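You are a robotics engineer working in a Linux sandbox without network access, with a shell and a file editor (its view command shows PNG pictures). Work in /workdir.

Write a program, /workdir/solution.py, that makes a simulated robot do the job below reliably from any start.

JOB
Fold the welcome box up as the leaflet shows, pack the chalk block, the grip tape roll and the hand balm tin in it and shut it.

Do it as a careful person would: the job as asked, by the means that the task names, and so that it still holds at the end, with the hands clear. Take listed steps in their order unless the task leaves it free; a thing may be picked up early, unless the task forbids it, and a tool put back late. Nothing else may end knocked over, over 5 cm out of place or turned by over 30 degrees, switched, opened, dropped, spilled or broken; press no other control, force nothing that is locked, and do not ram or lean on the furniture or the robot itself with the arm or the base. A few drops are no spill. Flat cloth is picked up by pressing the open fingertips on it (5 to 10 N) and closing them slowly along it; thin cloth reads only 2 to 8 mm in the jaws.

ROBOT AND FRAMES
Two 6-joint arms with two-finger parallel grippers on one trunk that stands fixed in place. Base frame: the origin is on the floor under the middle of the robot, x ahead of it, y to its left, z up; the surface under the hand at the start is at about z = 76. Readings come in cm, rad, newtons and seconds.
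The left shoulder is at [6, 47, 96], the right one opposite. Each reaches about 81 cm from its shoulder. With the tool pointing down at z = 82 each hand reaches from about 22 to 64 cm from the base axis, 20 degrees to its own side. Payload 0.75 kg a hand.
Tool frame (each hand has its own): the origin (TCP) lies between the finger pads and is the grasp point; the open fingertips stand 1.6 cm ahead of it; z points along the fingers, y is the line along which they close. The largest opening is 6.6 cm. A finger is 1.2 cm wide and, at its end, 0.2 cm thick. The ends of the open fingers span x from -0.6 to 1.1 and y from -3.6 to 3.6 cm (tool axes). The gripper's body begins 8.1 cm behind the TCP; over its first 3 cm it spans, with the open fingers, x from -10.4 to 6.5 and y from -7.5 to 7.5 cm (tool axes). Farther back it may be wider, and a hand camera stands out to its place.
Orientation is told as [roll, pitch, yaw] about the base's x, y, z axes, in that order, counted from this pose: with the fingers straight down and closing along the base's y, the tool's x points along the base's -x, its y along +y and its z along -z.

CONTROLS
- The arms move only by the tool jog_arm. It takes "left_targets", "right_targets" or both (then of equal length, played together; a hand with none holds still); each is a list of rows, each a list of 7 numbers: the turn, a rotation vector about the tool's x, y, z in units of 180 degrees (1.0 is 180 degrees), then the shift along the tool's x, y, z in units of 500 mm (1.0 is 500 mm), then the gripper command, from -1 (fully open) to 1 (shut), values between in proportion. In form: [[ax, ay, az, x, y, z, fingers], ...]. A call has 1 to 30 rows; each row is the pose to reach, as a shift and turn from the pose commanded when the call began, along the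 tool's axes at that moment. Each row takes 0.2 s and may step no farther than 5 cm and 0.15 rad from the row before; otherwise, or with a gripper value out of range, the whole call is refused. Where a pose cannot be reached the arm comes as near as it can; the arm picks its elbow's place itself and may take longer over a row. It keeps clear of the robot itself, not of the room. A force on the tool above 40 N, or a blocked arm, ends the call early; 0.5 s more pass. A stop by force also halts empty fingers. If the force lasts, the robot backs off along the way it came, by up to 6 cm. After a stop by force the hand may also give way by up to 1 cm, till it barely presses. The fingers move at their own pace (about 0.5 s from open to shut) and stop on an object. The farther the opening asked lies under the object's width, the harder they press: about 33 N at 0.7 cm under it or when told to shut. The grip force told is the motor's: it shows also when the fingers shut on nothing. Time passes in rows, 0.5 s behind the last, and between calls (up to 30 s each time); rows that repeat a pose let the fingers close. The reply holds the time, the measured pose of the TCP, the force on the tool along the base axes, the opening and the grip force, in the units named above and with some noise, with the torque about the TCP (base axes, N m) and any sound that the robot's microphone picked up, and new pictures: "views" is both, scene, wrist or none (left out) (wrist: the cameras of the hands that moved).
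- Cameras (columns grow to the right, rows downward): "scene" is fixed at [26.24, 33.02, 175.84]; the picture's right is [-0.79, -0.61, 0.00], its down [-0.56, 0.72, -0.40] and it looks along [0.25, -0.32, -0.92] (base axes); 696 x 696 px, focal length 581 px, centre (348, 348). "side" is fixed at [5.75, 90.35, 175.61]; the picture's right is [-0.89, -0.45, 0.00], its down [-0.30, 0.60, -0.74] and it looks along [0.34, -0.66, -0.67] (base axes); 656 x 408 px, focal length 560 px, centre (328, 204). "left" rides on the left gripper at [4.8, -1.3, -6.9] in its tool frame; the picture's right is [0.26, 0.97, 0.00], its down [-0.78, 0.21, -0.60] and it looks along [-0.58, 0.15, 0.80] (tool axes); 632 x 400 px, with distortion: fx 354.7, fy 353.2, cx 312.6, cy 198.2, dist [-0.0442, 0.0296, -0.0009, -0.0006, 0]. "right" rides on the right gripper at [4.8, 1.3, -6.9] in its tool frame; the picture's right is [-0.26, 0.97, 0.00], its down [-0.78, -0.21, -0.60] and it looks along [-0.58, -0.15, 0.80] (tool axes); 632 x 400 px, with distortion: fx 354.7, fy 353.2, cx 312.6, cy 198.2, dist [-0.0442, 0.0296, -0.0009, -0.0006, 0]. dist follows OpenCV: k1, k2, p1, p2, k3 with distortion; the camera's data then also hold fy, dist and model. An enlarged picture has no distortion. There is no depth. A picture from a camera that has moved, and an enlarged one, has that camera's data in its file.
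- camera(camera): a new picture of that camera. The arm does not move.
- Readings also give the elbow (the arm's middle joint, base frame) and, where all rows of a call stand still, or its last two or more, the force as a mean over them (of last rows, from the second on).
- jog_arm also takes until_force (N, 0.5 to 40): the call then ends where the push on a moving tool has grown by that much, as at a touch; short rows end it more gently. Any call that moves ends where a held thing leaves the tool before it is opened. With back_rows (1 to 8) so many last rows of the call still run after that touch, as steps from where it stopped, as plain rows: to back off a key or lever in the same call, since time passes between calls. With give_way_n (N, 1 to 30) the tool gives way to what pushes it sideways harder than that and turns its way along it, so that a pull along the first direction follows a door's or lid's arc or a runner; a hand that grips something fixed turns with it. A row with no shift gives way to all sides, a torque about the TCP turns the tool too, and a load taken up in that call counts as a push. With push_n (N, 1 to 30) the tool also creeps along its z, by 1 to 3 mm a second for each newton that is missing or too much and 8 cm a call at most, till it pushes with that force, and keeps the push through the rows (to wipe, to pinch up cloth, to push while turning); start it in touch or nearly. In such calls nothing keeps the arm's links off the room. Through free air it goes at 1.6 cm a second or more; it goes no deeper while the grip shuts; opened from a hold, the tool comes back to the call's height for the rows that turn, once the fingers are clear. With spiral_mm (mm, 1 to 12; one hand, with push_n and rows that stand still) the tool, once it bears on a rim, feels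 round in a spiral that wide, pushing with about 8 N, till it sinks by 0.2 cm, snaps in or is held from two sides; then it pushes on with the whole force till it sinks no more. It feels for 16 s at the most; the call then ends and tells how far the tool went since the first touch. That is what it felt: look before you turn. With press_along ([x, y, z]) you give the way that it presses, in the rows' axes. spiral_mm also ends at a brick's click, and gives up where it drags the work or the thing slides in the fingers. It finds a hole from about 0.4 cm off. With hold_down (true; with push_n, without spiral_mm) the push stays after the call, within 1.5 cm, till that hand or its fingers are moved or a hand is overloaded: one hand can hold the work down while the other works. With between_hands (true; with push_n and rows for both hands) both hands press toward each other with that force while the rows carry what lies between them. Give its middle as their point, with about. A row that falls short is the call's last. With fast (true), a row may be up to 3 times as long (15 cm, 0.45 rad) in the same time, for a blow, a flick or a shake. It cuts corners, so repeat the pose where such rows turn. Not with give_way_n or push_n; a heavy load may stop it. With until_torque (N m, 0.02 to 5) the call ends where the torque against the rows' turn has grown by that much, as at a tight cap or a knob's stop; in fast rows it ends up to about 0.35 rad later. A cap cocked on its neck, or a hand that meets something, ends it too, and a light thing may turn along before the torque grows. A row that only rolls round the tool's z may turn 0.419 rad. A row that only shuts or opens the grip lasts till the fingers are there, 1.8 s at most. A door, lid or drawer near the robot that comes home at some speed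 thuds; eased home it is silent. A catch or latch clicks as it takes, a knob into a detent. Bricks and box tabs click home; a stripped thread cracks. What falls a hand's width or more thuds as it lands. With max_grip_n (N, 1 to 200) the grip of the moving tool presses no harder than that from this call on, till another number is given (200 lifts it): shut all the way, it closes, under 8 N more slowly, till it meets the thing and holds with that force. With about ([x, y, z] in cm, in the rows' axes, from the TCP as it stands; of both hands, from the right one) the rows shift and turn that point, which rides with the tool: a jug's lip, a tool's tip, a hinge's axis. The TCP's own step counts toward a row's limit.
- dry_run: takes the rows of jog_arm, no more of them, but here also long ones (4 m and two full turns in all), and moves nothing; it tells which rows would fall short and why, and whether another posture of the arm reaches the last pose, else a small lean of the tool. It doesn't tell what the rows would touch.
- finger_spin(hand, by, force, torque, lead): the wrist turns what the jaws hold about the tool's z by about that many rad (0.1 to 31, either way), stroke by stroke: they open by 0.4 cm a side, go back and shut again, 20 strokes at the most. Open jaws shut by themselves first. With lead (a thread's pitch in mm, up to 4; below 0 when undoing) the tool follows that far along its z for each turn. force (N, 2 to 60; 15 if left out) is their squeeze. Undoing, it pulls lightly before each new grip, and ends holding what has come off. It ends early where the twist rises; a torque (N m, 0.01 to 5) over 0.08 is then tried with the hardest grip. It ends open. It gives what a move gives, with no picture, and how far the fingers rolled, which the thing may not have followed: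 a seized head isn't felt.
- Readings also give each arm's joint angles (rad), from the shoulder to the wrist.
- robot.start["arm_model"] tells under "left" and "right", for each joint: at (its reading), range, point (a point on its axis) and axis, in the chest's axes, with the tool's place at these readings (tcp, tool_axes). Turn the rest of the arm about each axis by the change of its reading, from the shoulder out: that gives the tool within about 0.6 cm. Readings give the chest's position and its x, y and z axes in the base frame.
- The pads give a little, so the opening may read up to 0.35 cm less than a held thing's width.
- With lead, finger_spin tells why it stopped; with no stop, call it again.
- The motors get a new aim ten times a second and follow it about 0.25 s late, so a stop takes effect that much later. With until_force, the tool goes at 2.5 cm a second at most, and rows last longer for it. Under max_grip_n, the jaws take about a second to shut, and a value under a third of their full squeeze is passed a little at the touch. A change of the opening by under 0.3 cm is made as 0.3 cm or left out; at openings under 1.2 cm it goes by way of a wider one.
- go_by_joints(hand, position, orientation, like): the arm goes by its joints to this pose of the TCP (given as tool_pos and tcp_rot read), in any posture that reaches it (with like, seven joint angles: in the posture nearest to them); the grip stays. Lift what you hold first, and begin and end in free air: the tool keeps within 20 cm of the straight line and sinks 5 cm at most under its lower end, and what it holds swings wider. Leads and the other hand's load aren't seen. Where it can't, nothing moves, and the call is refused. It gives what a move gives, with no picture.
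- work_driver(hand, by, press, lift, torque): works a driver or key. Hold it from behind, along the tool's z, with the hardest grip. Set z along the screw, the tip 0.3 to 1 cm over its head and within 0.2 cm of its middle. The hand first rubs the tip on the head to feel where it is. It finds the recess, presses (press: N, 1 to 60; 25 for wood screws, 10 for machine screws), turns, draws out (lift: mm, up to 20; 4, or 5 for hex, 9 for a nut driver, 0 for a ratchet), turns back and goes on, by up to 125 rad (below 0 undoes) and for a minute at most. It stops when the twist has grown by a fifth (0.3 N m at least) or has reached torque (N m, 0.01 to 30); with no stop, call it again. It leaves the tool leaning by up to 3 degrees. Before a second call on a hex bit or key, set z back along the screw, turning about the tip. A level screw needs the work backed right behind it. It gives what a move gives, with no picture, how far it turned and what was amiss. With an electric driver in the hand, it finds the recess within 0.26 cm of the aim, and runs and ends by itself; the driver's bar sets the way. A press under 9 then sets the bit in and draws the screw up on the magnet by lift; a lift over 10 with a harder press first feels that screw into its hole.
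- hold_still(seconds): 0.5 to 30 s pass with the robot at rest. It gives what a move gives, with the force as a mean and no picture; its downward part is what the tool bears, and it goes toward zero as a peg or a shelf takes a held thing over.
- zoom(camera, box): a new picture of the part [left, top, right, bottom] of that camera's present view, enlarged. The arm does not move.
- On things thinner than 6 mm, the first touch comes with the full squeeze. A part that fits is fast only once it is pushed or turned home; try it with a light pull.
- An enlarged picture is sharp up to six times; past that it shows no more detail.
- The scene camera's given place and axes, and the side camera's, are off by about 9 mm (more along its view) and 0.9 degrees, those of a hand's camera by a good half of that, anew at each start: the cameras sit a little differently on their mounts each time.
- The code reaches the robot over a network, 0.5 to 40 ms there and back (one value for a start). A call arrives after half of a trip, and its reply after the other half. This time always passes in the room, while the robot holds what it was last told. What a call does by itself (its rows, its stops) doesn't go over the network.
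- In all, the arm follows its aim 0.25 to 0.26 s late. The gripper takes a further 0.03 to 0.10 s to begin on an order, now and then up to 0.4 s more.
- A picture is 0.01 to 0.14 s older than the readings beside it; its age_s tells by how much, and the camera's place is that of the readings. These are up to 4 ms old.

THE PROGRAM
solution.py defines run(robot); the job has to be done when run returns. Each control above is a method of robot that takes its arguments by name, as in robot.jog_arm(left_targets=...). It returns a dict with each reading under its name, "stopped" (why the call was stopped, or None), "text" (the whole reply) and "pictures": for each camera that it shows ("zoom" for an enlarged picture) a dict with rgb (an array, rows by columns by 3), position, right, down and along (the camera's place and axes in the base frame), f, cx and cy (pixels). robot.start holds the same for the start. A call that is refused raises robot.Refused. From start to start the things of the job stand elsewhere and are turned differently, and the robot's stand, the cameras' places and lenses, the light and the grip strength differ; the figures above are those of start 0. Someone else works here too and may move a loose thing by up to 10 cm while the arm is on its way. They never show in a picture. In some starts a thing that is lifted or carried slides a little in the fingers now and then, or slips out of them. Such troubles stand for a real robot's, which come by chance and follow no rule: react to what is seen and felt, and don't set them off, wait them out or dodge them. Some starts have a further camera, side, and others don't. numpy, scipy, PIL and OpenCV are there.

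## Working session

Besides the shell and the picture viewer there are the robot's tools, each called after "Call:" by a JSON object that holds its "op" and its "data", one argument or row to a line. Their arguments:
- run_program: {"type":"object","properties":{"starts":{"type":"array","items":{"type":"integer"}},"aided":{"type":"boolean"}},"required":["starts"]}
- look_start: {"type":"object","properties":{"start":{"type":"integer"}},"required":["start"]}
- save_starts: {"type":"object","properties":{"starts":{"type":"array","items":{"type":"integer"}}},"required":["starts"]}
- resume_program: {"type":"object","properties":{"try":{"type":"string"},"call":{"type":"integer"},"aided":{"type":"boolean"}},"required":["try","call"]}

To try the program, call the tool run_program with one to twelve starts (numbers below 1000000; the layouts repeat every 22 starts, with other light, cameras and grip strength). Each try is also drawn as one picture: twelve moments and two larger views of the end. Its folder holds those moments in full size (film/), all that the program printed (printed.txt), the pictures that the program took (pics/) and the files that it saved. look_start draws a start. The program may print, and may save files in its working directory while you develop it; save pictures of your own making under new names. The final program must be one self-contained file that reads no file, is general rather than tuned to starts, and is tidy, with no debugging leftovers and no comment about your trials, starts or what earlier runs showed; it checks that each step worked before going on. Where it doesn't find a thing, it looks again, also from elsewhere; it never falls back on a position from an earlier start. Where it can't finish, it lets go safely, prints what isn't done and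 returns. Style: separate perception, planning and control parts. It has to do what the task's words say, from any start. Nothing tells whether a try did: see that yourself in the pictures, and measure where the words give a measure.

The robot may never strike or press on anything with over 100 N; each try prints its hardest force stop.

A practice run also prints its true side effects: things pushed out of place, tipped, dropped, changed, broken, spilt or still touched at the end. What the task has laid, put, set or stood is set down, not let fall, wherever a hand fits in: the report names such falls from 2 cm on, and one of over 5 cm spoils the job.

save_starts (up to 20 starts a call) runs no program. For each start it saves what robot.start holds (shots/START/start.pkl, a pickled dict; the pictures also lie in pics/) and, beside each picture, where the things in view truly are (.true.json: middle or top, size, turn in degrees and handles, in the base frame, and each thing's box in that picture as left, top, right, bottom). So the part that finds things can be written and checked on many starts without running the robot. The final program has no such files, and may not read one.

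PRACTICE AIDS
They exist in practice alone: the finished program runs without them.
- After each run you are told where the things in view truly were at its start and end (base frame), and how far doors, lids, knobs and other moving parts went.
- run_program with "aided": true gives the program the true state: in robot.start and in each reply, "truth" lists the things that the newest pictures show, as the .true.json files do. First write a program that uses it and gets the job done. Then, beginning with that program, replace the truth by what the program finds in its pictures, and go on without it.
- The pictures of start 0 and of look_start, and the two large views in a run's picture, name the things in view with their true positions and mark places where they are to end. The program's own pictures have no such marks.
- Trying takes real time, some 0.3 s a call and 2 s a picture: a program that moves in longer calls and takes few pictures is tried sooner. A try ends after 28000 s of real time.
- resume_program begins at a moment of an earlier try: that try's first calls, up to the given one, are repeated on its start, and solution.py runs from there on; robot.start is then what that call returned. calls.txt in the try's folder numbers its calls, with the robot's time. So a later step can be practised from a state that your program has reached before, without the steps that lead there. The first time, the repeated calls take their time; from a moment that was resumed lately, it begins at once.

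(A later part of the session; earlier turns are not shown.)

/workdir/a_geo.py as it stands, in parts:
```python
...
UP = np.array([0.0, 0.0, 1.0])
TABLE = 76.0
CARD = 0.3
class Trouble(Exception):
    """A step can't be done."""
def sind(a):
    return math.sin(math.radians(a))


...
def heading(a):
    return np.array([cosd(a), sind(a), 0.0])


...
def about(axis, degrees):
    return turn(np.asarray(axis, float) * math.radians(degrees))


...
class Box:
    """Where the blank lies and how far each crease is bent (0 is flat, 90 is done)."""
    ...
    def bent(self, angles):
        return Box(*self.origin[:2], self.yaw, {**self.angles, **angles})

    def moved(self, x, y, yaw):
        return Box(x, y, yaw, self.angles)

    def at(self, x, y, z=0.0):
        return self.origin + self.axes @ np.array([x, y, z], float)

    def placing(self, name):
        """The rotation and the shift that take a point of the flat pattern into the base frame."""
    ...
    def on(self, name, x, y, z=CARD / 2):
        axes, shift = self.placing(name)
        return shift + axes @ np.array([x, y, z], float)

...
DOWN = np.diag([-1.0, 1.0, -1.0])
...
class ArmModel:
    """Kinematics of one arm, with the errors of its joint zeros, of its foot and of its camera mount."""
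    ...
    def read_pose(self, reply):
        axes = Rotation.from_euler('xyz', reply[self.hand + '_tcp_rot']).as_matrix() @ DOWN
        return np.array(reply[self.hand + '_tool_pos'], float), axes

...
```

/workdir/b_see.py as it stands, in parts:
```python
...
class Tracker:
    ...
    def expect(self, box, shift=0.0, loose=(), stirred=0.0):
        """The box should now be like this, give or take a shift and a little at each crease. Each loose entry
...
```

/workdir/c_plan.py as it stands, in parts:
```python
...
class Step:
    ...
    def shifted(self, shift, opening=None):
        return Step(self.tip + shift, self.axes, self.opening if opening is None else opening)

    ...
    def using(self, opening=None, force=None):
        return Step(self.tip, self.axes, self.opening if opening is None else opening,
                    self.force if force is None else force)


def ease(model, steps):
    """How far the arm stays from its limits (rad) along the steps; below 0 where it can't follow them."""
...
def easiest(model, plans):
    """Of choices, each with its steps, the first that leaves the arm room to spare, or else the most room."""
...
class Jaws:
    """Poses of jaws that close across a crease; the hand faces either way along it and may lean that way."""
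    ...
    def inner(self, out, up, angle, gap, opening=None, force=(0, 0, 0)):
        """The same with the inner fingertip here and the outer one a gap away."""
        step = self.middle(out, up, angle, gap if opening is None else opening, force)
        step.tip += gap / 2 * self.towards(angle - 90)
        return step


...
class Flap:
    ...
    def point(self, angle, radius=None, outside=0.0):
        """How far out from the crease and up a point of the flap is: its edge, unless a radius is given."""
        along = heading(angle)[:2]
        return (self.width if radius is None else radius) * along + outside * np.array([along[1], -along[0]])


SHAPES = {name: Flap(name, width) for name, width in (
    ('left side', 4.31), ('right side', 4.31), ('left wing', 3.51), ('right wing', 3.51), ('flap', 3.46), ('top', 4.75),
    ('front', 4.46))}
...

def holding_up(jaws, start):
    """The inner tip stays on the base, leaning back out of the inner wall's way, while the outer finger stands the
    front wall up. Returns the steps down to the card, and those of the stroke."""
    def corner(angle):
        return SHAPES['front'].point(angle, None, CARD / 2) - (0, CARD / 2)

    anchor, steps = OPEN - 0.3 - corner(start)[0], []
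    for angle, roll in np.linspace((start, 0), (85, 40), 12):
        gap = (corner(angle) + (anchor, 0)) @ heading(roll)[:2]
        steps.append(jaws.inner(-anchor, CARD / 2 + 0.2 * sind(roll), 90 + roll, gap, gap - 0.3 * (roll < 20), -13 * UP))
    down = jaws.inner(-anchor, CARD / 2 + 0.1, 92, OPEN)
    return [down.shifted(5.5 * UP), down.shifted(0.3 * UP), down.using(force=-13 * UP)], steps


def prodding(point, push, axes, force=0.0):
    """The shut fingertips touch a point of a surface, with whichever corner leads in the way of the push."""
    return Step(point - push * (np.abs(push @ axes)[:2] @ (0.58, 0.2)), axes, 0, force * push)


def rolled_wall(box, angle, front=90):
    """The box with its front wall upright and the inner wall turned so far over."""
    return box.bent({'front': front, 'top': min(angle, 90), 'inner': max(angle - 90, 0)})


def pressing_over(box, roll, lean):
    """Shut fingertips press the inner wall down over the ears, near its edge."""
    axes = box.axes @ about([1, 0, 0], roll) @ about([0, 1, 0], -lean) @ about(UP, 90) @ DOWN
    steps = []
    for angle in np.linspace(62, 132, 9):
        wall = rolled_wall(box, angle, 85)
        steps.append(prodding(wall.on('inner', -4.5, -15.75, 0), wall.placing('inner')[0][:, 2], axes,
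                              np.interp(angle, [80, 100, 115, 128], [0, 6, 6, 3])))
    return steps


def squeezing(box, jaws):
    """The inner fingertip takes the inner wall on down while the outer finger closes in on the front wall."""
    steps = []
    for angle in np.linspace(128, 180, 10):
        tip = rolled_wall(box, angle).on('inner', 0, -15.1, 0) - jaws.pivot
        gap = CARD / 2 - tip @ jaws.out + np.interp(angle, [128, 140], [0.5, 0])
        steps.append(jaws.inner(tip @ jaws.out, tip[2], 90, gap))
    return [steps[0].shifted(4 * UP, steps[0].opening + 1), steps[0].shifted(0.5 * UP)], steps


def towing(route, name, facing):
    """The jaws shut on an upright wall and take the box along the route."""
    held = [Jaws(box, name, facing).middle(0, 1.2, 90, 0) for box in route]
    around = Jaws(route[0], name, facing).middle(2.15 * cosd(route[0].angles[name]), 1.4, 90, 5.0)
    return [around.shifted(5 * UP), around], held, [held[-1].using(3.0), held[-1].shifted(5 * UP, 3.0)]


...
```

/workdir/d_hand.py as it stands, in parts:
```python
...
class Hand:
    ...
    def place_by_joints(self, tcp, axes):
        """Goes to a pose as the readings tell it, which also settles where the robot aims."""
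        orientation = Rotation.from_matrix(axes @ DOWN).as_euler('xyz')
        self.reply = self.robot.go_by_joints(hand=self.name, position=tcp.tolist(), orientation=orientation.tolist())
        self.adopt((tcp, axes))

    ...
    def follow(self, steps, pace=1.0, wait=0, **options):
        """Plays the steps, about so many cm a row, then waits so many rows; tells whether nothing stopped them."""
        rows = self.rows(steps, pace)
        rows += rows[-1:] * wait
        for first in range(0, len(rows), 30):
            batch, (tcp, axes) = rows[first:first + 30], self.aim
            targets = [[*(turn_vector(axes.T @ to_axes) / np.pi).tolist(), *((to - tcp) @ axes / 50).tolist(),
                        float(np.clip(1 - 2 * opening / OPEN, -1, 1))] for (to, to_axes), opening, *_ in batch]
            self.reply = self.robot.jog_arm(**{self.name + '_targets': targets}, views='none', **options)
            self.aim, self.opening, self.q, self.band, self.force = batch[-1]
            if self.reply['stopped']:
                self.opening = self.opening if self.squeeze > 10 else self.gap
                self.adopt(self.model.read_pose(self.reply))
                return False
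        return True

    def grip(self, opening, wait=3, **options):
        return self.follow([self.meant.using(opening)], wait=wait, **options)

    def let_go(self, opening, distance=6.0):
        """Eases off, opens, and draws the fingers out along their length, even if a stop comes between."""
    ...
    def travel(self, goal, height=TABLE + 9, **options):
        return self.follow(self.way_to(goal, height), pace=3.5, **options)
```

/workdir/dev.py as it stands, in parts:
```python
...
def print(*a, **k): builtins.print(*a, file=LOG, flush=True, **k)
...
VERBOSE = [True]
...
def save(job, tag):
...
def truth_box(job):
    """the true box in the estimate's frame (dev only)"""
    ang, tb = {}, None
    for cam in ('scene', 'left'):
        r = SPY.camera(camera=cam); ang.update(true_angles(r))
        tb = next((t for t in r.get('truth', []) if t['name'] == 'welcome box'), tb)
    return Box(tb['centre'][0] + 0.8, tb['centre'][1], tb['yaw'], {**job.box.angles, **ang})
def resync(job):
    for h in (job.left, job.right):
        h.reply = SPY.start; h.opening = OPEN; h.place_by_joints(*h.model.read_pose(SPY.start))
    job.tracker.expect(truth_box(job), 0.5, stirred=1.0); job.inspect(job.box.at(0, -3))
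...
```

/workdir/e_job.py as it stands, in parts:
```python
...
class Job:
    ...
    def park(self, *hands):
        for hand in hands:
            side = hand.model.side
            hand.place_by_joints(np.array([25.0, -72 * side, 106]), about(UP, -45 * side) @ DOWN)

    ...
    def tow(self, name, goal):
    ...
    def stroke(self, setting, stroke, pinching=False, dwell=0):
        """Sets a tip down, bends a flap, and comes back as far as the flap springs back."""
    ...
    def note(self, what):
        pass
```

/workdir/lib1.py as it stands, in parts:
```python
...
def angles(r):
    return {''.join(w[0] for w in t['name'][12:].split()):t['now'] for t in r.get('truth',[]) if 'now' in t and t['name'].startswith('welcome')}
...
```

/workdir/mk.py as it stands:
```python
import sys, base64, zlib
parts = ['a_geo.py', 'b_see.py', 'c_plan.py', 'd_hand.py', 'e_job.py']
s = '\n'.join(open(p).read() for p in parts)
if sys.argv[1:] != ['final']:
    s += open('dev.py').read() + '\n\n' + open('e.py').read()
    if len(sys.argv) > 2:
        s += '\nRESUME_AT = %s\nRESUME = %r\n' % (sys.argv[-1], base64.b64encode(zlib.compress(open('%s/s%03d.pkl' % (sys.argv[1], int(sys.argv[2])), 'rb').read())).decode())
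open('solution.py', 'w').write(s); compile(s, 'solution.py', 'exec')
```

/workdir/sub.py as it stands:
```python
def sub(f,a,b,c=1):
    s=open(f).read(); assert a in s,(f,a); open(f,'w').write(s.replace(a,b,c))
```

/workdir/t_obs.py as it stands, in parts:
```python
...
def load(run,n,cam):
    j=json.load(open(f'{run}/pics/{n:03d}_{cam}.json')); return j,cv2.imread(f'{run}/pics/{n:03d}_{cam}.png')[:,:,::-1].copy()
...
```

```bash
cd /workdir; python3 -c "import mujoco; print(mujoco.__version__)"; cat > e.py <<'E'
def trial(job):
    job.tracker.loose = []
    left, right, box = job.left, job.right, job.box
    jaws = Jaws(box, 'front', 1, 20, -4.5)
    setting, holding = holding_up(jaws, box.angles['front'])
    axes = box.axes @ about([1, 0, 0], 40) @ about([0, 1, 0], -25) @ about(UP, 90) @ DOWN
    first = rolled_wall(box, 62, 84)
    top = prodding(first.on('inner', -3.0, -15.75, 0), first.placing('inner')[0][:, 2], axes)
    right.travel(top.shifted(-9 * axes[:, 2]), TABLE + 18)
    left.travel(setting[0], box.height + 2)
    left.follow(setting[1:2], pace=1.5)
    left.follow(setting[2:] + holding[:1], pace=0.5, wait=2, max_grip_n=8)
    VERBOSE[0] = False
    for step in holding[1::2]:
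        left.follow([step], pace=0.5, wait=1); job.note('hold')
    VERBOSE[0] = True
    right.follow([top.shifted(0.8 * UP)], pace=1.0, wait=1); job.note('above')
    for depth in np.arange(0.0, 4.1, 0.5):
        right.follow([top.shifted(-depth * UP - 0.05 * depth * box.axes[:, 1])], pace=0.5, wait=1); job.note('d %.1f' % depth)
    for depth in (2.5, 1.5, 2.5, 3.5):
        right.follow([top.shifted(-depth * UP - 0.05 * depth * box.axes[:, 1])], pace=0.5, wait=1); job.note('d %.1f' % depth)
E
python3 mk.py runs/045_start0 315
```

```text
3.10.0
```

Call:
{"op": "resume_program", "data": {
  "try": "045_start0",
  "call": 315,
  "aided": true
}}

```text
start 0: the program ran to its end; ended at 875 s after 44 calls; force stops 0; side effects: welcome is still touched; welcome inner is still touched; welcome right side is still touched; picture: runs/047_start0/film.png
truly, at the start (base frame, cm): welcome box middle [43.4, 12.1, 76.1], turned -54.0 degrees; chalk block middle [54.4, -19.2, 78.3], turned 165.0 degrees; welcome box inside top [43.6, 12.2, 76.3], turned -54.0 degrees; grip tape roll middle [45.9, -16.3, 78.1], turned 161.0 degrees; hand balm tin middle [37.3, -13.4, 78.1], turned 161.0 degrees; welcome box left front ear middle [29.4, 15.1, 76.1], turned to -0.0 degrees (shut 90.0, open 0.0); welcome box inner wall middle [31.9, 3.6, 76.1], turned to 0.0 degrees (shut 90.0, open 0.0); welcome box wall top middle [33.9, 5.1, 76.1], turned to 0.0 degrees (shut 90.0, open 0.0); goods board middle [45.9, -16.3, 76.4], turned 161.0 degrees; welcome box front wall middle [35.9, 6.6, 76.1], turned to -0.0 degrees (shut 90.0, open 0.0); welcome box right front ear middle [42.1, -2.3, 76.1], turned to -0.0 degrees (shut 90.0, open 0.0); welcome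 box left side middle [37.0, 20.8, 76.1], turned to 0.0 degrees (shut 90.0, open 0.0); table box left latch middle [58.7, -32.7, 87.9], turned to 148.0 degrees (shut 0.0, open 150.0); welcome box right side middle [49.8, 3.4, 76.1], turned to -0.0 degrees (shut 90.0, open 0.0); welcome box left back ear middle [44.5, 26.3, 76.1], turned to 0.0 degrees (shut 90.0, open 0.0); welcome box back wall middle [51.0, 17.6, 76.1], turned to -0.0 degrees (shut 90.0, open 0.0)
truly, at the end (base frame, cm): welcome box middle [39.6, 22.1, 76.1], turned 5.0 degrees; chalk block middle [54.4, -19.2, 78.3], turned 165.0 degrees; welcome box inside top [39.6, 22.3, 76.3], turned 5.0 degrees; grip tape roll middle [45.9, -16.3, 78.1], turned 161.0 degrees; hand balm tin middle [37.3, -13.4, 78.1], turned 161.0 degrees; welcome box right front ear middle [47.0, 17.3, 78.8], turned to 121.0 degrees (shut 90.0, open 0.0); welcome box inner wall middle [40.0, 17.5, 81.2], turned to 1.4 degrees (shut 90.0, open 0.0); welcome box wall top middle [40.2, 15.2, 80.5], turned to 75.9 degrees (shut 90.0, open 0.0); welcome box left front ear middle [33.8, 15.5, 78.6], turned to 105.6 degrees (shut 90.0, open 0.0); welcome box front wall middle [40.2, 14.9, 78.3], turned to 88.1 degrees (shut 90.0, open 0.0); welcome box right side middle [48.8, 22.9, 78.2], turned to 75.9 degrees (shut 90.0, open 0.0); welcome box left side middle [30.8, 21.4, 78.3], turned to 82.8 degrees (shut 90.0, open 0.0); welcome box right back ear middle [45.9, 30.3, 78.8], turned to 71.3 degrees (shut 90.0, open 0.0); welcome box left back ear middle [32.4, 29.2, 78.6], turned to 71.5 degrees (shut 90.0, open 0.0); welcome box back wall middle [38.9, 31.4, 76.1], turned to 0.1 degrees (shut 90.0, open 0.0); welcome box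 lid middle [38.2, 40.2, 76.2], turned to -0.0 degrees (shut 90.0, open 0.0)
truly, parts that move: welcome box left front ear turns from 90 (shut) to 0 (open) degrees: -0 at the start, -0 to 107.4 on the way, 105.6 at the end; welcome box inner wall turns from 90 (shut) to 0 (open) degrees: 0 at the start, -0.5 to 4 on the way, 1.4 at the end; welcome box wall top turns from 90 (shut) to 0 (open) degrees: 0 at the start, 0 to 77.2 on the way, 75.9 at the end; welcome box front wall turns from 90 (shut) to 0 (open) degrees: -0 at the start, -0 to 89.4 on the way, 88.1 at the end; welcome box right front ear turns from 90 (shut) to 0 (open) degrees: -0 at the start, -0 to 121 on the way, 121 at the end; welcome box left side turns from 90 (shut) to 0 (open) degrees: 0 at the start, 0 to 82.8 on the way, 82.8 at the end; table box left latch turns from 0 (shut) to 150 (open) degrees: 148 at the start, 148 to 148 on the way, 148 at the end; welcome box right side turns from 90 (shut) to 0 (open) degrees: -0 at the start, -0 to 82.6 on the way, 75.9 at the end
```

```bash
cd /workdir; cat > lg.sh <<'E'
#!/bin/bash
# lg.sh RUN [START] : compact log
cut -c1-${W:-190} runs/$1_start${2:-0}/log.txt | sed "${S:-s/zzz//}"
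E
chmod +x lg.sh; S='s/[rl]be=[0-9]* *//g' ./lg.sh 047
```

```text
   318 l lag [ 0.03  0.04 -0.01] F [2.5, -2.6, 4.3] w 6.59 gf 0.1
   319 l lag [ 0.05  0.2  -0.03] F [-20.5, 13.6, 26.0] w 6.12 gf 1.8
321 note hold [39.6, 22.1, 76.1] 5.0 0 rfe=80 front=50 top=77 rs=82 lfe=80 ls=81 
323 note hold [39.6, 22.1, 76.1] 5.0 0 rfe=82 front=58 top=77 rs=80 lfe=81 ls=80 
325 note hold [39.6, 22.0, 76.1] 5.0 0 rfe=84 front=68 top=77 rs=79 lfe=84 ls=78 
327 note hold [39.6, 22.0, 76.1] 5.0 0 rfe=86 front=70 top=77 rs=77 lfe=85 ls=78 
329 note hold [39.6, 22.0, 76.1] 5.0 0 rfe=92 front=75 top=73 rs=75 lfe=89 ls=78 
331 note hold [39.6, 22.0, 76.1] 5.0 0 rfe=104 front=83 top=68 rs=72 lfe=97 ls=78 
   332 r lag [-0.05 -0.14 -0.28] F [-10.4, -23.7, 1.8] w 0.0 gf 23.3
333 note above [39.6, 22.0, 76.1] 5.0 0 rfe=104 front=83 top=68 rs=72 lfe=97 ls=78 
   334 r lag [ 0.01 -0.08 -0.15] F [0.8, 5.9, 3.4] w 0.0 gf 23.1
335 note d 0.0 [39.6, 22.0, 76.1] 5.0 0 rfe=104 top=68 front=83 lfe=97 rs=71 ls=78 
   336 r lag [ 0.04 -0.01  0.14] F [1.7, 4.4, 6.3] w 0.0 gf 23.2
337 note d 0.5 [39.6, 22.0, 76.1] 5.0 0 rfe=105 top=68 front=83 lfe=98 rs=72 ls=78 
   338 r lag [0.04 0.03 0.56] F [-5.0, -10.5, 6.9] w 0.0 gf 23.8
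339 note d 1.0 [39.6, 22.1, 76.1] 5.0 0 rfe=106 top=68 front=84 lfe=98 rs=72 ls=78 
   340 r lag [0.06 0.14 0.97] F [-4.4, -9.0, 8.9] w 0.0 gf 22.7
341 note d 1.5 [39.6, 22.1, 76.1] 5.0 0 rfe=107 inner=2 top=68 front=84 lfe=99 rs=72 ls=79 
   342 r lag [0.03 0.31 1.41] F [-3.3, -5.0, 10.5] w 0.0 gf 23.6
343 note d 2.0 [39.6, 22.1, 76.1] 5.0 0 rfe=109 inner=2 top=69 front=85 lfe=100 rs=72 ls=79 
   344 r lag [0.02 0.49 1.81] F [-1.0, -0.8, 11.4] w 0.0 gf 23.0
345 note d 2.5 [39.6, 22.1, 76.1] 5.0 0 rfe=112 inner=3 top=69 lfe=102 front=86 rs=73 ls=80 
   346 r lag [0.02 0.66 2.19] F [-0.1, 3.6, 12.7] w 0.0 gf 22.4
347 note d 3.0 [39.6, 22.1, 76.1] 5.0 0 rfe=115 inner=3 top=69 lfe=104 front=88 rs=73 ls=80 
   348 r lag [0.03 0.77 2.61] F [-3.2, -2.3, 15.4] w 0.0 gf 23.1
349 note d 3.5 [39.6, 22.1, 76.1] 5.0 0 rfe=117 inner=4 top=70 lfe=106 front=88 rs=74 ls=80 
   350 r lag [0.03 0.91 3.01] F [-2.6, -2.8, 16.2] w 0.0 gf 23.0
351 note d 4.0 [39.6, 22.1, 76.1] 5.0 0 rfe=120 inner=4 top=70 lfe=107 front=89 rs=74 ls=81 
   352 r lag [0.04 0.46 1.56] F [5.9, 13.1, -3.3] w 0.0 gf 23.8
353 note d 2.5 [39.6, 22.1, 76.1] 5.0 0 rfe=116 inner=3 top=75 lfe=101 front=85 rs=74 ls=82 
   354 r lag [-0.05  0.14  0.53] F [3.1, 5.5, -5.5] w 0.0 gf 23.3
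355 note d 1.5 [39.6, 22.1, 76.1] 5.0 0 rfe=114 top=76 lfe=100 front=84 rs=74 ls=82 
   356 r lag [-0.04  0.42  1.45] F [-1.7, -2.3, 11.6] w 0.0 gf 22.7
357 note d 2.5 [39.6, 22.1, 76.1] 5.0 0 rfe=117 top=76 lfe=102 front=86 rs=75 ls=82 
   358 r lag [-0.07  0.72  2.33] F [-1.9, -1.1, 14.3] w 0.0 gf 23.6
359 note d 3.5 [39.6, 22.1, 76.1] 5.0 0 rfe=121 top=76 lfe=106 front=88 rs=76 ls=83 
```

```bash
cd /workdir
cat t_plan.py | head -30; cat > t2.py <<'E'
import pickle, sys
for p in ('a_geo.py','b_see.py','c_plan.py'): exec(open(p).read())
start = pickle.load(open('shots/0/start.pkl','rb'))
L, R = ArmModel('left', start), ArmModel('right', start)
def side_axes(box, s, tilt, spin, out):
    return box.axes @ about([1,0,0], tilt) @ about([0,1,0], s*out) @ about(UP, spin) @ DOWN
for pose in ((38,20,-22),(38,20,-10),(40,22,-25),(41,26,-26),(40,22,-10)):
    box = Box(*pose, {'front':46,'top':77})
    print(pose)
    for s in (-1,1):
        for spin,out in ((90,22),(0,10),(180,10)):
            print('  side',s,spin,out,[round(ease(R,[prodding(box.at(s*8.8,-4.5,3.3), -s*box.axes[:,0], side_axes(box,s,t,spin,out))]),2) for t in (20,30,40,50,60)])
    for facing in (1,-1):
        print('  hold',facing,[round(ease(L,sum(holding_up(Jaws(box,'front',facing,lean,0),46),[])),2) for lean in (-20,-10,0,10,20)])
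E
python3 t2.py
```

```text
exec(''.join(open(f).read() for f in ('a_geo.py','b_see.py','c_plan.py')))
import pickle
np.set_printoptions(precision=2,suppress=True,linewidth=200)
st=pickle.load(open('shots/0/start.pkl','rb')); L,R=ArmModel('left',st),ArmModel('right',st)
box=Box(40,22,5,dict(front=50,top=63))
j=Jaws(box,'front',1,20,-4.5)
se,h=holding_up(j,50); ar,sq=squeezing(box,j); print(ease(L,se+h),ease(L,ar+sq))
loc=lambda s:((s.tip-box.origin)@box.axes, s.axes[:,2]@box.axes, s.axes[:,0]@box.axes,s.opening)
for s in (se[1],h[0],h[-1],ar[1],sq[-1]): print(*loc(s))
for roll in range(10,45,5): print(roll,[round(ease(R,pressing_over(box,roll,l)),2) for l in (25,32,40)])
for s in pressing_over(box,30,25)[::2]: print(*loc(s))
for v in ((0,-15,0),(-90,5,45),(90,5,-45),(-45,-15,30),(45,-15,-30),(0,-35,0),(0,10,0)):
    p=view_from(R,box.at(0,0),v[0],24,v[1],v[2],87); q=R.joints(p.tip,p.axes); c=R.camera(q,R.error); l=(box.at(0,0)-c[0])@c[1]
    print(v,p.tip,q,np.degrees(np.arctan(l[:2]/l[2])),norm(l))
(38, 20, -22)
  side -1 90 22 [-1.0, -1.0, np.float64(0.1), np.float64(0.17), np.float64(0.19)]
  side -1 0 10 [-1.0, np.float64(0.06), np.float64(0.21), np.float64(0.25), np.float64(0.23)]
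  side -1 180 10 [-1.0, np.float64(0.05), np.float64(0.2), np.float64(0.25), np.float64(0.24)]
  side 1 90 22 [-1.0, -1.0, -1.0, np.float64(0.03), np.float64(0.07)]
  side 1 0 10 [-1.0, -1.0, np.float64(0.08), np.float64(0.17), np.float64(0.18)]
  side 1 180 10 [-1.0, -1.0, np.float64(0.1), np.float64(0.18), np.float64(0.08)]
  hold 1 [np.float64(0.13), np.float64(0.4), np.float64(0.62), np.float64(0.52), np.float64(0.41)]
  hold -1 [np.float64(-0.05), np.float64(-0.07), np.float64(-0.09), np.float64(-0.13), np.float64(-0.26)]
(38, 20, -10)
  side -1 90 22 [np.float64(-0.12), np.float64(0.19), np.float64(0.28), np.float64(0.25), np.float64(0.29)]
  side -1 0 10 [np.float64(0.01), np.float64(0.23), np.float64(0.28), np.float64(-0.01), np.float64(0.13)]
  side -1 180 10 [np.float64(0.01), np.float64(0.23), np.float64(0.28), np.float64(-0.0), np.float64(0.14)]
  side 1 90 22 [-1.0, -1.0, -1.0, -1.0, -1.0]
  side 1 0 10 [-1.0, -1.0, -1.0, -1.0, np.float64(-0.05)]
  side 1 180 10 [-1.0, -1.0, -1.0, np.float64(-0.13), np.float64(-0.02)]
  hold 1 [np.float64(0.05), np.float64(0.31), np.float64(0.56), np.float64(0.5), np.float64(0.39)]
  hold -1 [np.float64(-0.07), np.float64(-0.0), np.float64(-0.01), np.float64(-0.01), np.float64(-0.03)]
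(40, 22, -25)
  side -1 90 22 [-1.0, -1.0, -1.0, np.float64(-0.01), np.float64(0.04)]
  side -1 0 10 [-1.0, -1.0, np.float64(0.01), np.float64(0.13), np.float64(-0.04)]
  side -1 180 10 [-1.0, -1.0, np.float64(-0.01), np.float64(0.12), np.float64(0.14)]
  side 1 90 22 [-1.0, -1.0, -1.0, np.float64(-0.12), np.float64(-0.01)]
  side 1 0 10 [-1.0, -1.0, -1.0, np.float64(0.07), np.float64(0.11)]
  side 1 180 10 [-1.0, -1.0, np.float64(-0.09), np.float64(0.09), np.float64(-0.05)]
  hold 1 [np.float64(0.17), np.float64(0.44), np.float64(0.62), np.float64(0.53), np.float64(0.41)]
  hold -1 [np.float64(-0.0), np.float64(-0.0), np.float64(-0.1), np.float64(-0.13), np.float64(-0.23)]
(41, 26, -26)
  side -1 90 22 [-1.0, -1.0, -1.0, -1.0, -1.0]
  side -1 0 10 [-1.0, -1.0, -1.0, -1.0, np.float64(-0.09)]
  side -1 180 10 [-1.0, -1.0, -1.0, -1.0, np.float64(-0.12)]
  side 1 90 22 [-1.0, -1.0, -1.0, -1.0, -1.0]
  side 1 0 10 [-1.0, -1.0, -1.0, -1.0, np.float64(-0.09)]
  side 1 180 10 [-1.0, -1.0, -1.0, -1.0, np.float64(-0.07)]
  hold 1 [np.float64(0.16), np.float64(0.43), np.float64(0.63), np.float64(0.54), np.float64(0.44)]
  hold -1 [np.float64(-0.02), np.float64(-0.02), np.float64(-0.02), np.float64(-0.0), np.float64(-0.27)]
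(40, 22, -10)
  side -1 90 22 [-1.0, np.float64(0.03), np.float64(0.18), np.float64(0.23), np.float64(0.24)]
  side -1 0 10 [-1.0, np.float64(0.08), np.float64(0.22), np.float64(0.06), np.float64(0.05)]
  side -1 180 10 [-1.0, np.float64(0.08), np.float64(0.22), np.float64(0.06), np.float64(0.05)]
  side 1 90 22 [-1.0, -1.0, -1.0, -1.0, -1.0]
  side 1 0 10 [-1.0, -1.0, -1.0, -1.0, -1.0]
  side 1 180 10 [-1.0, -1.0, -1.0, -1.0, -1.0]
  hold 1 [np.float64(0.09), np.float64(0.35), np.float64(0.59), np.float64(0.5), np.float64(0.38)]
  hold -1 [np.float64(-0.03), np.float64(-0.05), np.float64(-0.07), np.float64(-0.1), np.float64(-0.25)]
```

```bash
cd /workdir; python3 - <<'E'
from sub import sub
sub('c_plan.py', "def holding_up(jaws, start):", "def holding_up(jaws, start, top=88):")
sub('c_plan.py', "np.linspace((start, 0), (85, 40), 12)", "np.linspace((start, 0), (top, 40), 12)")
sub('c_plan.py', "def squeezing(box, jaws):", '''def raising_side(box, side, tilt, spin):
    """Shut fingertips push a side wall upright, from outside and near its front end."""
    axes = box.axes @ about([1, 0, 0], tilt) @ about([0, 1, 0], 10 * side) @ about(UP, spin) @ DOWN
    inward = -side * box.axes[:, 0]
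    upright = prodding(box.at(8.8 * side, -4.6, 3.3), inward, axes, 3.0)
    beside = upright.shifted(-2.2 * inward)
    return [beside.shifted(-9 * axes[:, 2]), beside, upright.shifted(-1.0 * inward), upright]


def squeezing(box, jaws):''')
E
cat > e.py <<'E'
def trial(job):
    job.tracker.loose = []
    job.tracker.expect(truth_box(job), 0.1, stirred=1.0)
    job.park(job.right)
    VERBOSE[0] = False
    job.tow('left side', job.box.moved(38, 20, -22))
    VERBOSE[0] = True
    left, right, box = job.left, job.right, job.box
    jaws = Jaws(box, 'front', 1, 0, 0)
    setting, holding = holding_up(jaws, box.angles['front'])
    left.travel(setting[0], box.height + 2)
    left.follow(setting[1:2], pace=1.5)
    left.follow(setting[2:] + holding[:1], pace=0.5, wait=2, max_grip_n=8)
    left.follow(holding, pace=0.5, wait=1); job.note('held')
    for side in (-1, 1):
        plans = {(t, s): raising_side(box, side, t, s) for t in (40, 45, 50, 55) for s in (0, 180)}
        c = easiest(right.model, plans); steps = plans[c]; print(c, ease(right.model, steps))
        right.travel(steps[0].using(0), TABLE + 10)
        right.follow(steps[1:3], pace=1.0); job.note('near')
        right.follow(steps[3:], pace=0.3, wait=2); job.note('pushed')
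        right.follow(steps[2::-1], pace=1.0); job.note('back')
    plans = {(roll, lean): pressing_over(box, roll, lean) for roll in range(10, 50, 5) for lean in (0, 15)}
    c = easiest(right.model, plans); pressing = plans[c]; print(c, ease(right.model, pressing))
    right.travel(pressing[0].shifted(-6 * pressing[0].axes[:, 2]), TABLE + 10)
    for step in pressing:
        right.follow([step], pace=0.5, wait=1); job.note('pressing')
    save(job, 'pressed')
E
sed -i 's/wall = rolled_wall(box, angle, 85)/wall = rolled_wall(box, angle, 87)/' c_plan.py
python3 mk.py runs/045_start0 315
```

```text
(no output)
```

Call:
{"op": "resume_program", "data": {
  "try": "045_start0",
  "call": 315,
  "aided": true
}}

```text
start 0: the program ran to its end; ended at 936 s after 54 calls; force stops 4, the hardest at 40 N; side effects: welcome is still touched; welcome roll is still touched; picture: runs/048_start0/film.png
truly, at the start (base frame, cm): welcome box middle [43.4, 12.1, 76.1], turned -54.0 degrees; chalk block middle [54.4, -19.2, 78.3], turned 165.0 degrees; welcome box inside top [43.6, 12.2, 76.3], turned -54.0 degrees; grip tape roll middle [45.9, -16.3, 78.1], turned 161.0 degrees; hand balm tin middle [37.3, -13.4, 78.1], turned 161.0 degrees; welcome box left front ear middle [29.4, 15.1, 76.1], turned to -0.0 degrees (shut 90.0, open 0.0); welcome box inner wall middle [31.9, 3.6, 76.1], turned to 0.0 degrees (shut 90.0, open 0.0); welcome box wall top middle [33.9, 5.1, 76.1], turned to 0.0 degrees (shut 90.0, open 0.0); goods board middle [45.9, -16.3, 76.4], turned 161.0 degrees; welcome box front wall middle [35.9, 6.6, 76.1], turned to -0.0 degrees (shut 90.0, open 0.0); welcome box right front ear middle [42.1, -2.3, 76.1], turned to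 -0.0 degrees (shut 90.0, open 0.0); welcome box left side middle [37.0, 20.8, 76.1], turned to 0.0 degrees (shut 90.0, open 0.0); table box left latch middle [58.7, -32.7, 87.9], turned to 148.0 degrees (shut 0.0, open 150.0); welcome box right side middle [49.8, 3.4, 76.1], turned to -0.0 degrees (shut 90.0, open 0.0); welcome box left back ear middle [44.5, 26.3, 76.1], turned to 0.0 degrees (shut 90.0, open 0.0); welcome box back wall middle [51.0, 17.6, 76.1], turned to -0.0 degrees (shut 90.0, open 0.0)
truly, at the end (base frame, cm): welcome box middle [35.2, 23.4, 76.1], turned -29.0 degrees; chalk block middle [54.4, -19.2, 78.3], turned 165.0 degrees; welcome box inside top [35.3, 23.6, 76.3], turned -29.0 degrees; grip tape roll middle [45.9, -16.3, 78.1], turned 161.0 degrees; hand balm tin middle [37.3, -13.4, 78.1], turned 161.0 degrees; welcome box right front ear middle [37.2, 14.0, 78.7], turned to 79.5 degrees (shut 90.0, open 0.0); welcome box inner wall middle [31.5, 16.6, 80.9], turned to -0.6 degrees (shut 90.0, open 0.0); welcome box front wall middle [31.1, 15.9, 77.8], turned to 48.0 degrees (shut 90.0, open 0.0); welcome box wall top middle [30.5, 14.9, 79.5], turned to 97.7 degrees (shut 90.0, open 0.0); welcome box right side middle [43.1, 19.1, 78.3], turned to 81.7 degrees (shut 90.0, open 0.0); welcome box left front ear middle [26.0, 20.0, 78.7], turned to 78.4 degrees (shut 90.0, open 0.0); welcome box left side middle [27.3, 27.7, 78.3], turned to 79.9 degrees (shut 90.0, open 0.0); welcome box right back ear middle [44.7, 26.9, 78.6], turned to 71.2 degrees (shut 90.0, open 0.0); welcome box back wall middle [39.7, 31.6, 76.2], turned to -0.0 degrees (shut 90.0, open 0.0); welcome box left back ear middle [32.9, 33.3, 78.7], turned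 to 71.5 degrees (shut 90.0, open 0.0); welcome box right lid wing middle [52.6, 34.9, 76.2], turned to 0.1 degrees (shut 90.0, open 0.0)
truly, parts that move: welcome box left front ear turns from 90 (shut) to 0 (open) degrees: -0 at the start, -0 to 105.3 on the way, 78.4 at the end; welcome box inner wall turns from 90 (shut) to 0 (open) degrees: 0 at the start, -0.6 to 0.1 on the way, -0.6 at the end; welcome box wall top turns from 90 (shut) to 0 (open) degrees: 0 at the start, 0 to 97.7 on the way, 97.7 at the end; welcome box front wall turns from 90 (shut) to 0 (open) degrees: -0 at the start, -0 to 88.2 on the way, 48 at the end; welcome box right front ear turns from 90 (shut) to 0 (open) degrees: -0 at the start, -0 to 104 on the way, 79.5 at the end; welcome box left side turns from 90 (shut) to 0 (open) degrees: 0 at the start, 0 to 89.4 on the way, 79.9 at the end; table box left latch turns from 0 (shut) to 150 (open) degrees: 148 at the start, 148 to 148 on the way, 148 at the end; welcome box right side turns from 90 (shut) to 0 (open) degrees: -0 at the start, -0 to 91.4 on the way, 81.7 at the end
```

```bash
cd /workdir; S='s/[rl]be=[0-9]* *//g' ./lg.sh 048
```

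```text
327 t862 see left ok [171 178] [ 38.   20.1 -21.2] front=46 top=76 ls=83 lfe=79 rs=83 rfe=79 | true [37.3, 20.2] -21.0  ls=82 lfe=79 top=77 front=46 rs=82 rfe=80
   329 l lag [-0.    0.    0.04] F [2.1, -1.7, 4.4] w 6.59 gf 0.0
   330 l lag [-0.03  0.19  0.02] F [-10.7, 12.6, 27.0] w 6.12 gf 1.5
   331 l lag [-0.05  0.1  -0.01] F [-2.8, 1.6, 29.7] w 5.29 gf 0.1
332 note held [37.3, 20.2, 76.1] -21.0 0 top=72 front=88 rfe=104 lfe=105 rs=81 ls=81 
(50, 180) 0.24238027889703118
  >> 336 right hand out of reach, approached as far as the arm can: row 5 (row 5: the arm would meet the robot's body; short by 0.8 cm and 0.0 rad)
   336 r lag [-3.9  -3.47  4.38] F [-3.8, -16.4, 8.7] w 0.0 gf 25.7
337 note near [37.3, 20.1, 76.1] -21.0 0 top=72 front=88 rfe=104 lfe=105 rs=81 ls=81 
  >> 338 right hand out of reach, approached as far as the arm can: row 3 (row 3: the arm would meet the robot's body; short by 0.7 cm and 0.0 rad)
   338 r lag [-3.87 -3.25  4.46] F [-4.2, -8.0, 7.4] w 0.0 gf 26.1
339 note pushed [37.3, 20.1, 76.1] -21.0 0 top=72 front=88 rfe=104 lfe=105 rs=81 ls=81 
  >> 340 right hand out of reach, approached as far as the arm can: row 1 (row 1: the arm would meet the robot's body; short by 2.8 cm and 0.035 rad)
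   340 r lag [ 2.35  1.67 -1.25] F [-3.3, -5.5, 6.1] w 0.0 gf 25.4
341 note back [37.3, 20.1, 76.1] -21.0 0 top=72 front=88 rfe=104 lfe=105 rs=81 ls=81 
(55, 0) 0.13566571476403833
  >> 344 right hand out of reach, approached as far as the arm can: row 10 (row 10: joint 2 at its end (1 is at the shoulder); short by 0.5 cm and 0.0 rad)
   344 r lag [ 3.99 -0.91 -2.36] F [-16.6, -18.1, 11.5] w 0.0 gf 26.0
345 note near [37.3, 20.1, 76.1] -21.0 0 top=72 front=88 rfe=104 lfe=105 rs=81 ls=81 
   346 r lag [ 3.94 -0.69 -2.23] F [20.5, 8.5, 5.2] w 0.0 gf 25.9
347 note pushed [37.3, 20.1, 76.1] -21.0 0 top=72 front=88 rfe=104 lfe=105 rs=81 ls=81 
  >> 348 right hand out of reach, approached as far as the arm can: row 1 (row 1: joint 2 at its end (1 is at the shoulder); short by 1.0 cm and 0.017 rad)
   348 r lag [ 3.01  7.45 -7.33] F [4.9, -5.5, 15.6] w 0.0 gf 25.5
349 note back [37.3, 20.1, 76.1] -21.0 0 top=72 front=88 rfe=104 lfe=105 rs=81 ls=81 
(45, 0) 0.21625298791854664
  >> 350 stopped in row 12 (right hand): the arm was blocked (hand on something outside); the commanded pose is now the measured one
   352 r lag [ 7.54 -3.43  1.15] F [33.5, 8.8, -11.5] w 0.0 gf 26.0
353 note pressing [35.2, 22.7, 76.1] -28.0 0 rfe=80 front=48 top=83 rs=82 lfe=78 ls=80 
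   354 r lag [ 7.52 -3.51  1.65] F [8.3, -37.4, 1.8] w 0.0 gf 25.5
355 note pressing [35.2, 22.8, 76.1] -28.0 0 rfe=80 front=48 top=84 rs=82 lfe=78 ls=80 
  >> 356 stopped in row 3 (right hand): the force on the tool passed its limit at 40 N (the readings are from after the stop) (hand on the other arm); the commanded pose is now the measured 
   356 r lag [0. 0. 0.] F [6.5, 12.3, -1.3] w 0.0 gf 0.0
357 note pressing [35.3, 23.0, 76.1] -28.0 0 rfe=80 front=49 top=87 rs=82 lfe=78 ls=80 
  >> 358 stopped in row 19 (right hand): the force on the tool passed its limit at 40 N (the readings are from after the stop) (hand on the other arm); the commanded pose is now the measured
   358 r lag [0. 0. 0.] F [5.0, 8.8, 0.1] w 0.0 gf 0.1
359 note pressing [35.3, 23.1, 76.1] -28.0 0 rfe=80 front=48 top=93 rs=82 lfe=78 ls=80 
  >> 360 stopped in row 16 (right hand): the force on the tool passed its limit at 40 N (the readings are from after the stop) (hand on the other arm); the commanded pose is now the measured
   360 r lag [0. 0. 0.] F [4.7, 9.2, 0.4] w 0.0 gf 0.1
361 note pressing [35.3, 23.2, 76.1] -28.0 0 rfe=80 front=48 top=95 rs=82 lfe=78 ls=80 
  >> 362 stopped in row 18 (right hand): the force on the tool passed its limit at 40 N (the readings are from after the stop) (hand on the other arm); the commanded pose is now the measured
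   362 r lag [0. 0. 0.] F [5.2, 11.0, -0.1] w 0.0 gf 0.2
363 note pressing [35.2, 23.4, 76.1] -28.0 0 rfe=80 front=48 top=95 rs=82 lfe=78 ls=80 
   364 r lag [ 7.07 -2.42  3.32] F [9.5, -29.8, 18.5] w 0.0 gf 0.1
365 note pressing [35.2, 23.4, 76.1] -29.0 0 rfe=80 front=48 top=97 rs=82 lfe=78 ls=80 
   366 r lag [ 7.11 -2.22  3.81] F [22.8, -2.6, 20.3] w 0.0 gf 0.1
367 note pressing [35.2, 23.4, 76.1] -29.0 0 rfe=80 front=48 top=98 rs=82 lfe=78 ls=80 
   368 r lag [ 7.25 -2.01  4.27] F [26.6, 6.3, 18.1] w 0.0 gf 0.1
369 note pressing [35.2, 23.4, 76.1] -29.0 0 rfe=80 front=48 top=98 rs=82 lfe=78 ls=80 
== SAVED 369 pressed
```

```bash
cd /workdir
grep -h -A3 "out of reach" runs/048_start0/printed.txt runs/048_start0/calls.txt 2>/dev/null | head; python3 - <<'E'
from sub import sub
s=open('c_plan.py').read()
a=s.index('def holding_up'); b=s.index('def prodding')
s=s[:a]+'''def holding_up(jaws, start):
    """With the inner tip on the base by the crease, the jaws stand the front wall up, the inner finger keeping the
    inner wall off the ears, and then lean back to let it down on them. Returns the steps down, and the stroke."""
    anchor, steps = 0.5, []
    rising = np.linspace(start, 88, 10)
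    for angle, roll in [*zip(rising, np.interp(rising, [start, start + 12, 88], [4, 11, 13])), (88, 20), (88, 27)]:
        gap = (SHAPES['front'].point(angle, None, CARD / 2) + (anchor, -CARD / 2)) @ heading(roll)[:2]
        steps.append(jaws.inner(-anchor, CARD / 2 + 0.2 * sind(roll), 90 + roll, gap, gap - 0.3 * (angle < 60), -13 * UP))
    down = jaws.inner(-anchor, CARD / 2 + 0.1, 100, 5.6)
    return [down.shifted(-8 * down.axes[:, 2]), down.shifted(0.3 * UP), down.using(force=-13 * UP)], steps


'''+s[b:]
a=s.index('def rolled_wall'); b=s.index('def towing')
s=s[:a]+'''def rolled_wall(box, angle):
    """The box with its front wall upright and the inner wall turned so far over."""
    top = np.interp(angle, [50, 130, 180], [50, 58, 75])
    return box.bent({'front': 88.5, 'top': top, 'inner': angle - top})


def holding_down(box, tilt, lean):
    """Shut fingertips press the inner wall on to the ears, which keeps the front wall from falling back."""
    axes = box.axes @ about([1, 0, 0], tilt) @ about([0, 1, 0], -lean) @ about(UP, 90) @ DOWN
    wall = rolled_wall(box, 52)
    touch = prodding(wall.on('inner', -5.0, -13.4, 0), wall.placing('inner')[0][:, 2], axes)
    return [touch.shifted(-9 * axes[:, 2]), touch.shifted(-0.8 * axes[:, 2]), touch, touch.using(force=-7 * UP)]


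def squeezing(box, jaws):
    """The inner fingertip takes the inner wall down over the ears while the outer finger closes in on the front wall."""
    steps = []
    for angle in np.linspace(52, 180, 17):
        wall = rolled_wall(box, angle)
        tip, push = wall.on('inner', 0, -15.3, 0) - jaws.pivot, wall.placing('inner')[0][:, 2]
        gap = CARD / 2 - tip @ jaws.out + np.interp(angle, [105, 125], [0.8, 0.1])
        steps.append(jaws.inner(tip @ jaws.out, tip[2], 90, gap, force=np.interp(angle, [52, 70, 130, 180], [0, 4, 4, 0]) * push[2] * UP))
    return [steps[0].shifted(4 * UP), steps[0].shifted(0.6 * UP)], steps


'''+s[b:]
open('c_plan.py','w').write(s)
sub('d_hand.py', """            if self.reply['stopped']:
""", """            if 'out of reach' in self.reply['text']:
                self.place_by_joints(*self.model.read_pose(self.reply))
                raise Trouble('the %s arm cannot reach' % self.name)
            if self.reply['stopped']:
""")
E
cat > e.py <<'E'
def trial(job):
    job.tracker.loose = []
    left, right, box = job.left, job.right, job.box
    jaws = Jaws(box, 'front', 1, 20, -1.8)
    setting, holding = holding_up(jaws, box.angles['front'])
    plans = {(tilt, lean): holding_down(box, tilt, lean) for tilt in range(10, 50, 5) for lean in (25, 32)}
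    c = easiest(right.model, plans); pressing = plans[c]; print(c, ease(right.model, pressing))
    right.travel(pressing[0].using(0), TABLE + 18)
    left.travel(setting[0], box.height + 2)
    left.follow(setting[1:2], pace=1.5)
    left.follow(setting[2:] + holding[:1], pace=0.5, wait=2, max_grip_n=8)
    for i in range(1, len(holding), 2):
        left.follow(holding[i:i + 2], pace=0.3, wait=1); job.note('hold')
    right.follow(pressing[1:2], pace=1.0, wait=1); job.note('near')
    right.follow(pressing[2:], pace=0.3, wait=2); job.note('pressed')
    left.let_go(5.5, 9); job.note('let go')
    around, squeeze = squeezing(box, Jaws(box, 'front', 1, 20, -3.5))
    left.travel(around[0], TABLE + 11)
    left.follow(around[1:] + squeeze[:2], pace=0.4, wait=1, max_grip_n=200); job.note('on it')
    for i in range(2, len(squeeze), 2):
        left.follow(squeeze[i:i + 2], pace=0.4, wait=1); job.note('squeeze')
        if i == 6:
            right.follow([pressing[0]], pace=1.5)
    left.grip(0, wait=4); job.note('squeezed')
    left.let_go(3.0); job.note('left')
    save(job, 'x')
E
python3 mk.py runs/045_start0 315
```

```text
(no output)
```

Call:
{"op": "resume_program", "data": {
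  "try": "045_start0",
  "call": 315,
  "aided": true
}}

```text
start 0: the program ran to its end; ended at 891 s after 48 calls; force stops 0; side effects: none; picture: runs/049_start0/film.png
truly, at the start (base frame, cm): welcome box middle [43.4, 12.1, 76.1], turned -54.0 degrees; chalk block middle [54.4, -19.2, 78.3], turned 165.0 degrees; welcome box inside top [43.6, 12.2, 76.3], turned -54.0 degrees; grip tape roll middle [45.9, -16.3, 78.1], turned 161.0 degrees; hand balm tin middle [37.3, -13.4, 78.1], turned 161.0 degrees; welcome box left front ear middle [29.4, 15.1, 76.1], turned to -0.0 degrees (shut 90.0, open 0.0); welcome box inner wall middle [31.9, 3.6, 76.1], turned to 0.0 degrees (shut 90.0, open 0.0); welcome box wall top middle [33.9, 5.1, 76.1], turned to 0.0 degrees (shut 90.0, open 0.0); goods board middle [45.9, -16.3, 76.4], turned 161.0 degrees; welcome box front wall middle [35.9, 6.6, 76.1], turned to -0.0 degrees (shut 90.0, open 0.0); welcome box right front ear middle [42.1, -2.3, 76.1], turned to -0.0 degrees (shut 90.0, open 0.0); welcome box left side middle [37.0, 20.8, 76.1], turned to 0.0 degrees (shut 90.0, open 0.0); table box left latch middle [58.7, -32.7, 87.9], turned to 148.0 degrees (shut 0.0, open 150.0); welcome box right side middle [49.8, 3.4, 76.1], turned to -0.0 degrees (shut 90.0, open 0.0); welcome box left back ear middle [44.5, 26.3, 76.1], turned to 0.0 degrees (shut 90.0, open 0.0); welcome box back wall middle [51.0, 17.6, 76.1], turned to -0.0 degrees (shut 90.0, open 0.0)
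truly, at the end (base frame, cm): welcome box middle [39.8, 23.2, 76.2], turned 6.0 degrees; chalk block middle [54.4, -19.2, 78.3], turned 165.0 degrees; welcome box inside top [39.8, 23.4, 76.3], turned 6.0 degrees; grip tape roll middle [45.9, -16.3, 78.1], turned 161.0 degrees; hand balm tin middle [37.3, -13.4, 78.1], turned 161.0 degrees; welcome box right front ear middle [47.5, 16.2, 79.0], turned to 69.2 degrees (shut 90.0, open 0.0); welcome box inner wall middle [40.7, 14.6, 81.3], turned to -0.7 degrees (shut 90.0, open 0.0); welcome box wall top middle [40.9, 13.2, 79.4], turned to 83.5 degrees (shut 90.0, open 0.0); welcome box front wall middle [40.7, 14.5, 77.6], turned to 43.0 degrees (shut 90.0, open 0.0); welcome box right side middle [49.0, 24.2, 78.2], turned to 72.8 degrees (shut 90.0, open 0.0); welcome box left front ear middle [34.0, 14.9, 78.9], turned to 72.2 degrees (shut 90.0, open 0.0); welcome box left side middle [30.7, 22.2, 78.3], turned to 76.1 degrees (shut 90.0, open 0.0); welcome box right back ear middle [46.0, 31.6, 78.9], turned to 71.2 degrees (shut 90.0, open 0.0); welcome box back wall middle [38.7, 32.5, 76.2], turned to -0.0 degrees (shut 90.0, open 0.0); welcome box left back ear middle [32.1, 30.0, 78.8], turned to 71.4 degrees (shut 90.0, open 0.0); welcome box right lid wing middle [47.5, 42.6, 76.2], turned to 0.8 degrees (shut 90.0, open 0.0)
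truly, parts that move: welcome box left front ear turns from 90 (shut) to 0 (open) degrees: -0 at the start, -0 to 95.2 on the way, 72.2 at the end; welcome box inner wall turns from 90 (shut) to 0 (open) degrees: 0 at the start, -6.2 to 0.8 on the way, -0.7 at the end; welcome box wall top turns from 90 (shut) to 0 (open) degrees: 0 at the start, 0 to 108.5 on the way, 83.5 at the end; welcome box front wall turns from 90 (shut) to 0 (open) degrees: -0 at the start, -0 to 79.8 on the way, 43 at the end; welcome box right front ear turns from 90 (shut) to 0 (open) degrees: -0 at the start, -0 to 93.6 on the way, 69.2 at the end; welcome box left side turns from 90 (shut) to 0 (open) degrees: 0 at the start, 0 to 84.9 on the way, 76.1 at the end; table box left latch turns from 0 (shut) to 150 (open) degrees: 148 at the start, 148 to 148 on the way, 148 at the end; welcome box right side turns from 90 (shut) to 0 (open) degrees: -0 at the start, -0 to 85.7 on the way, 72.8 at the end
```

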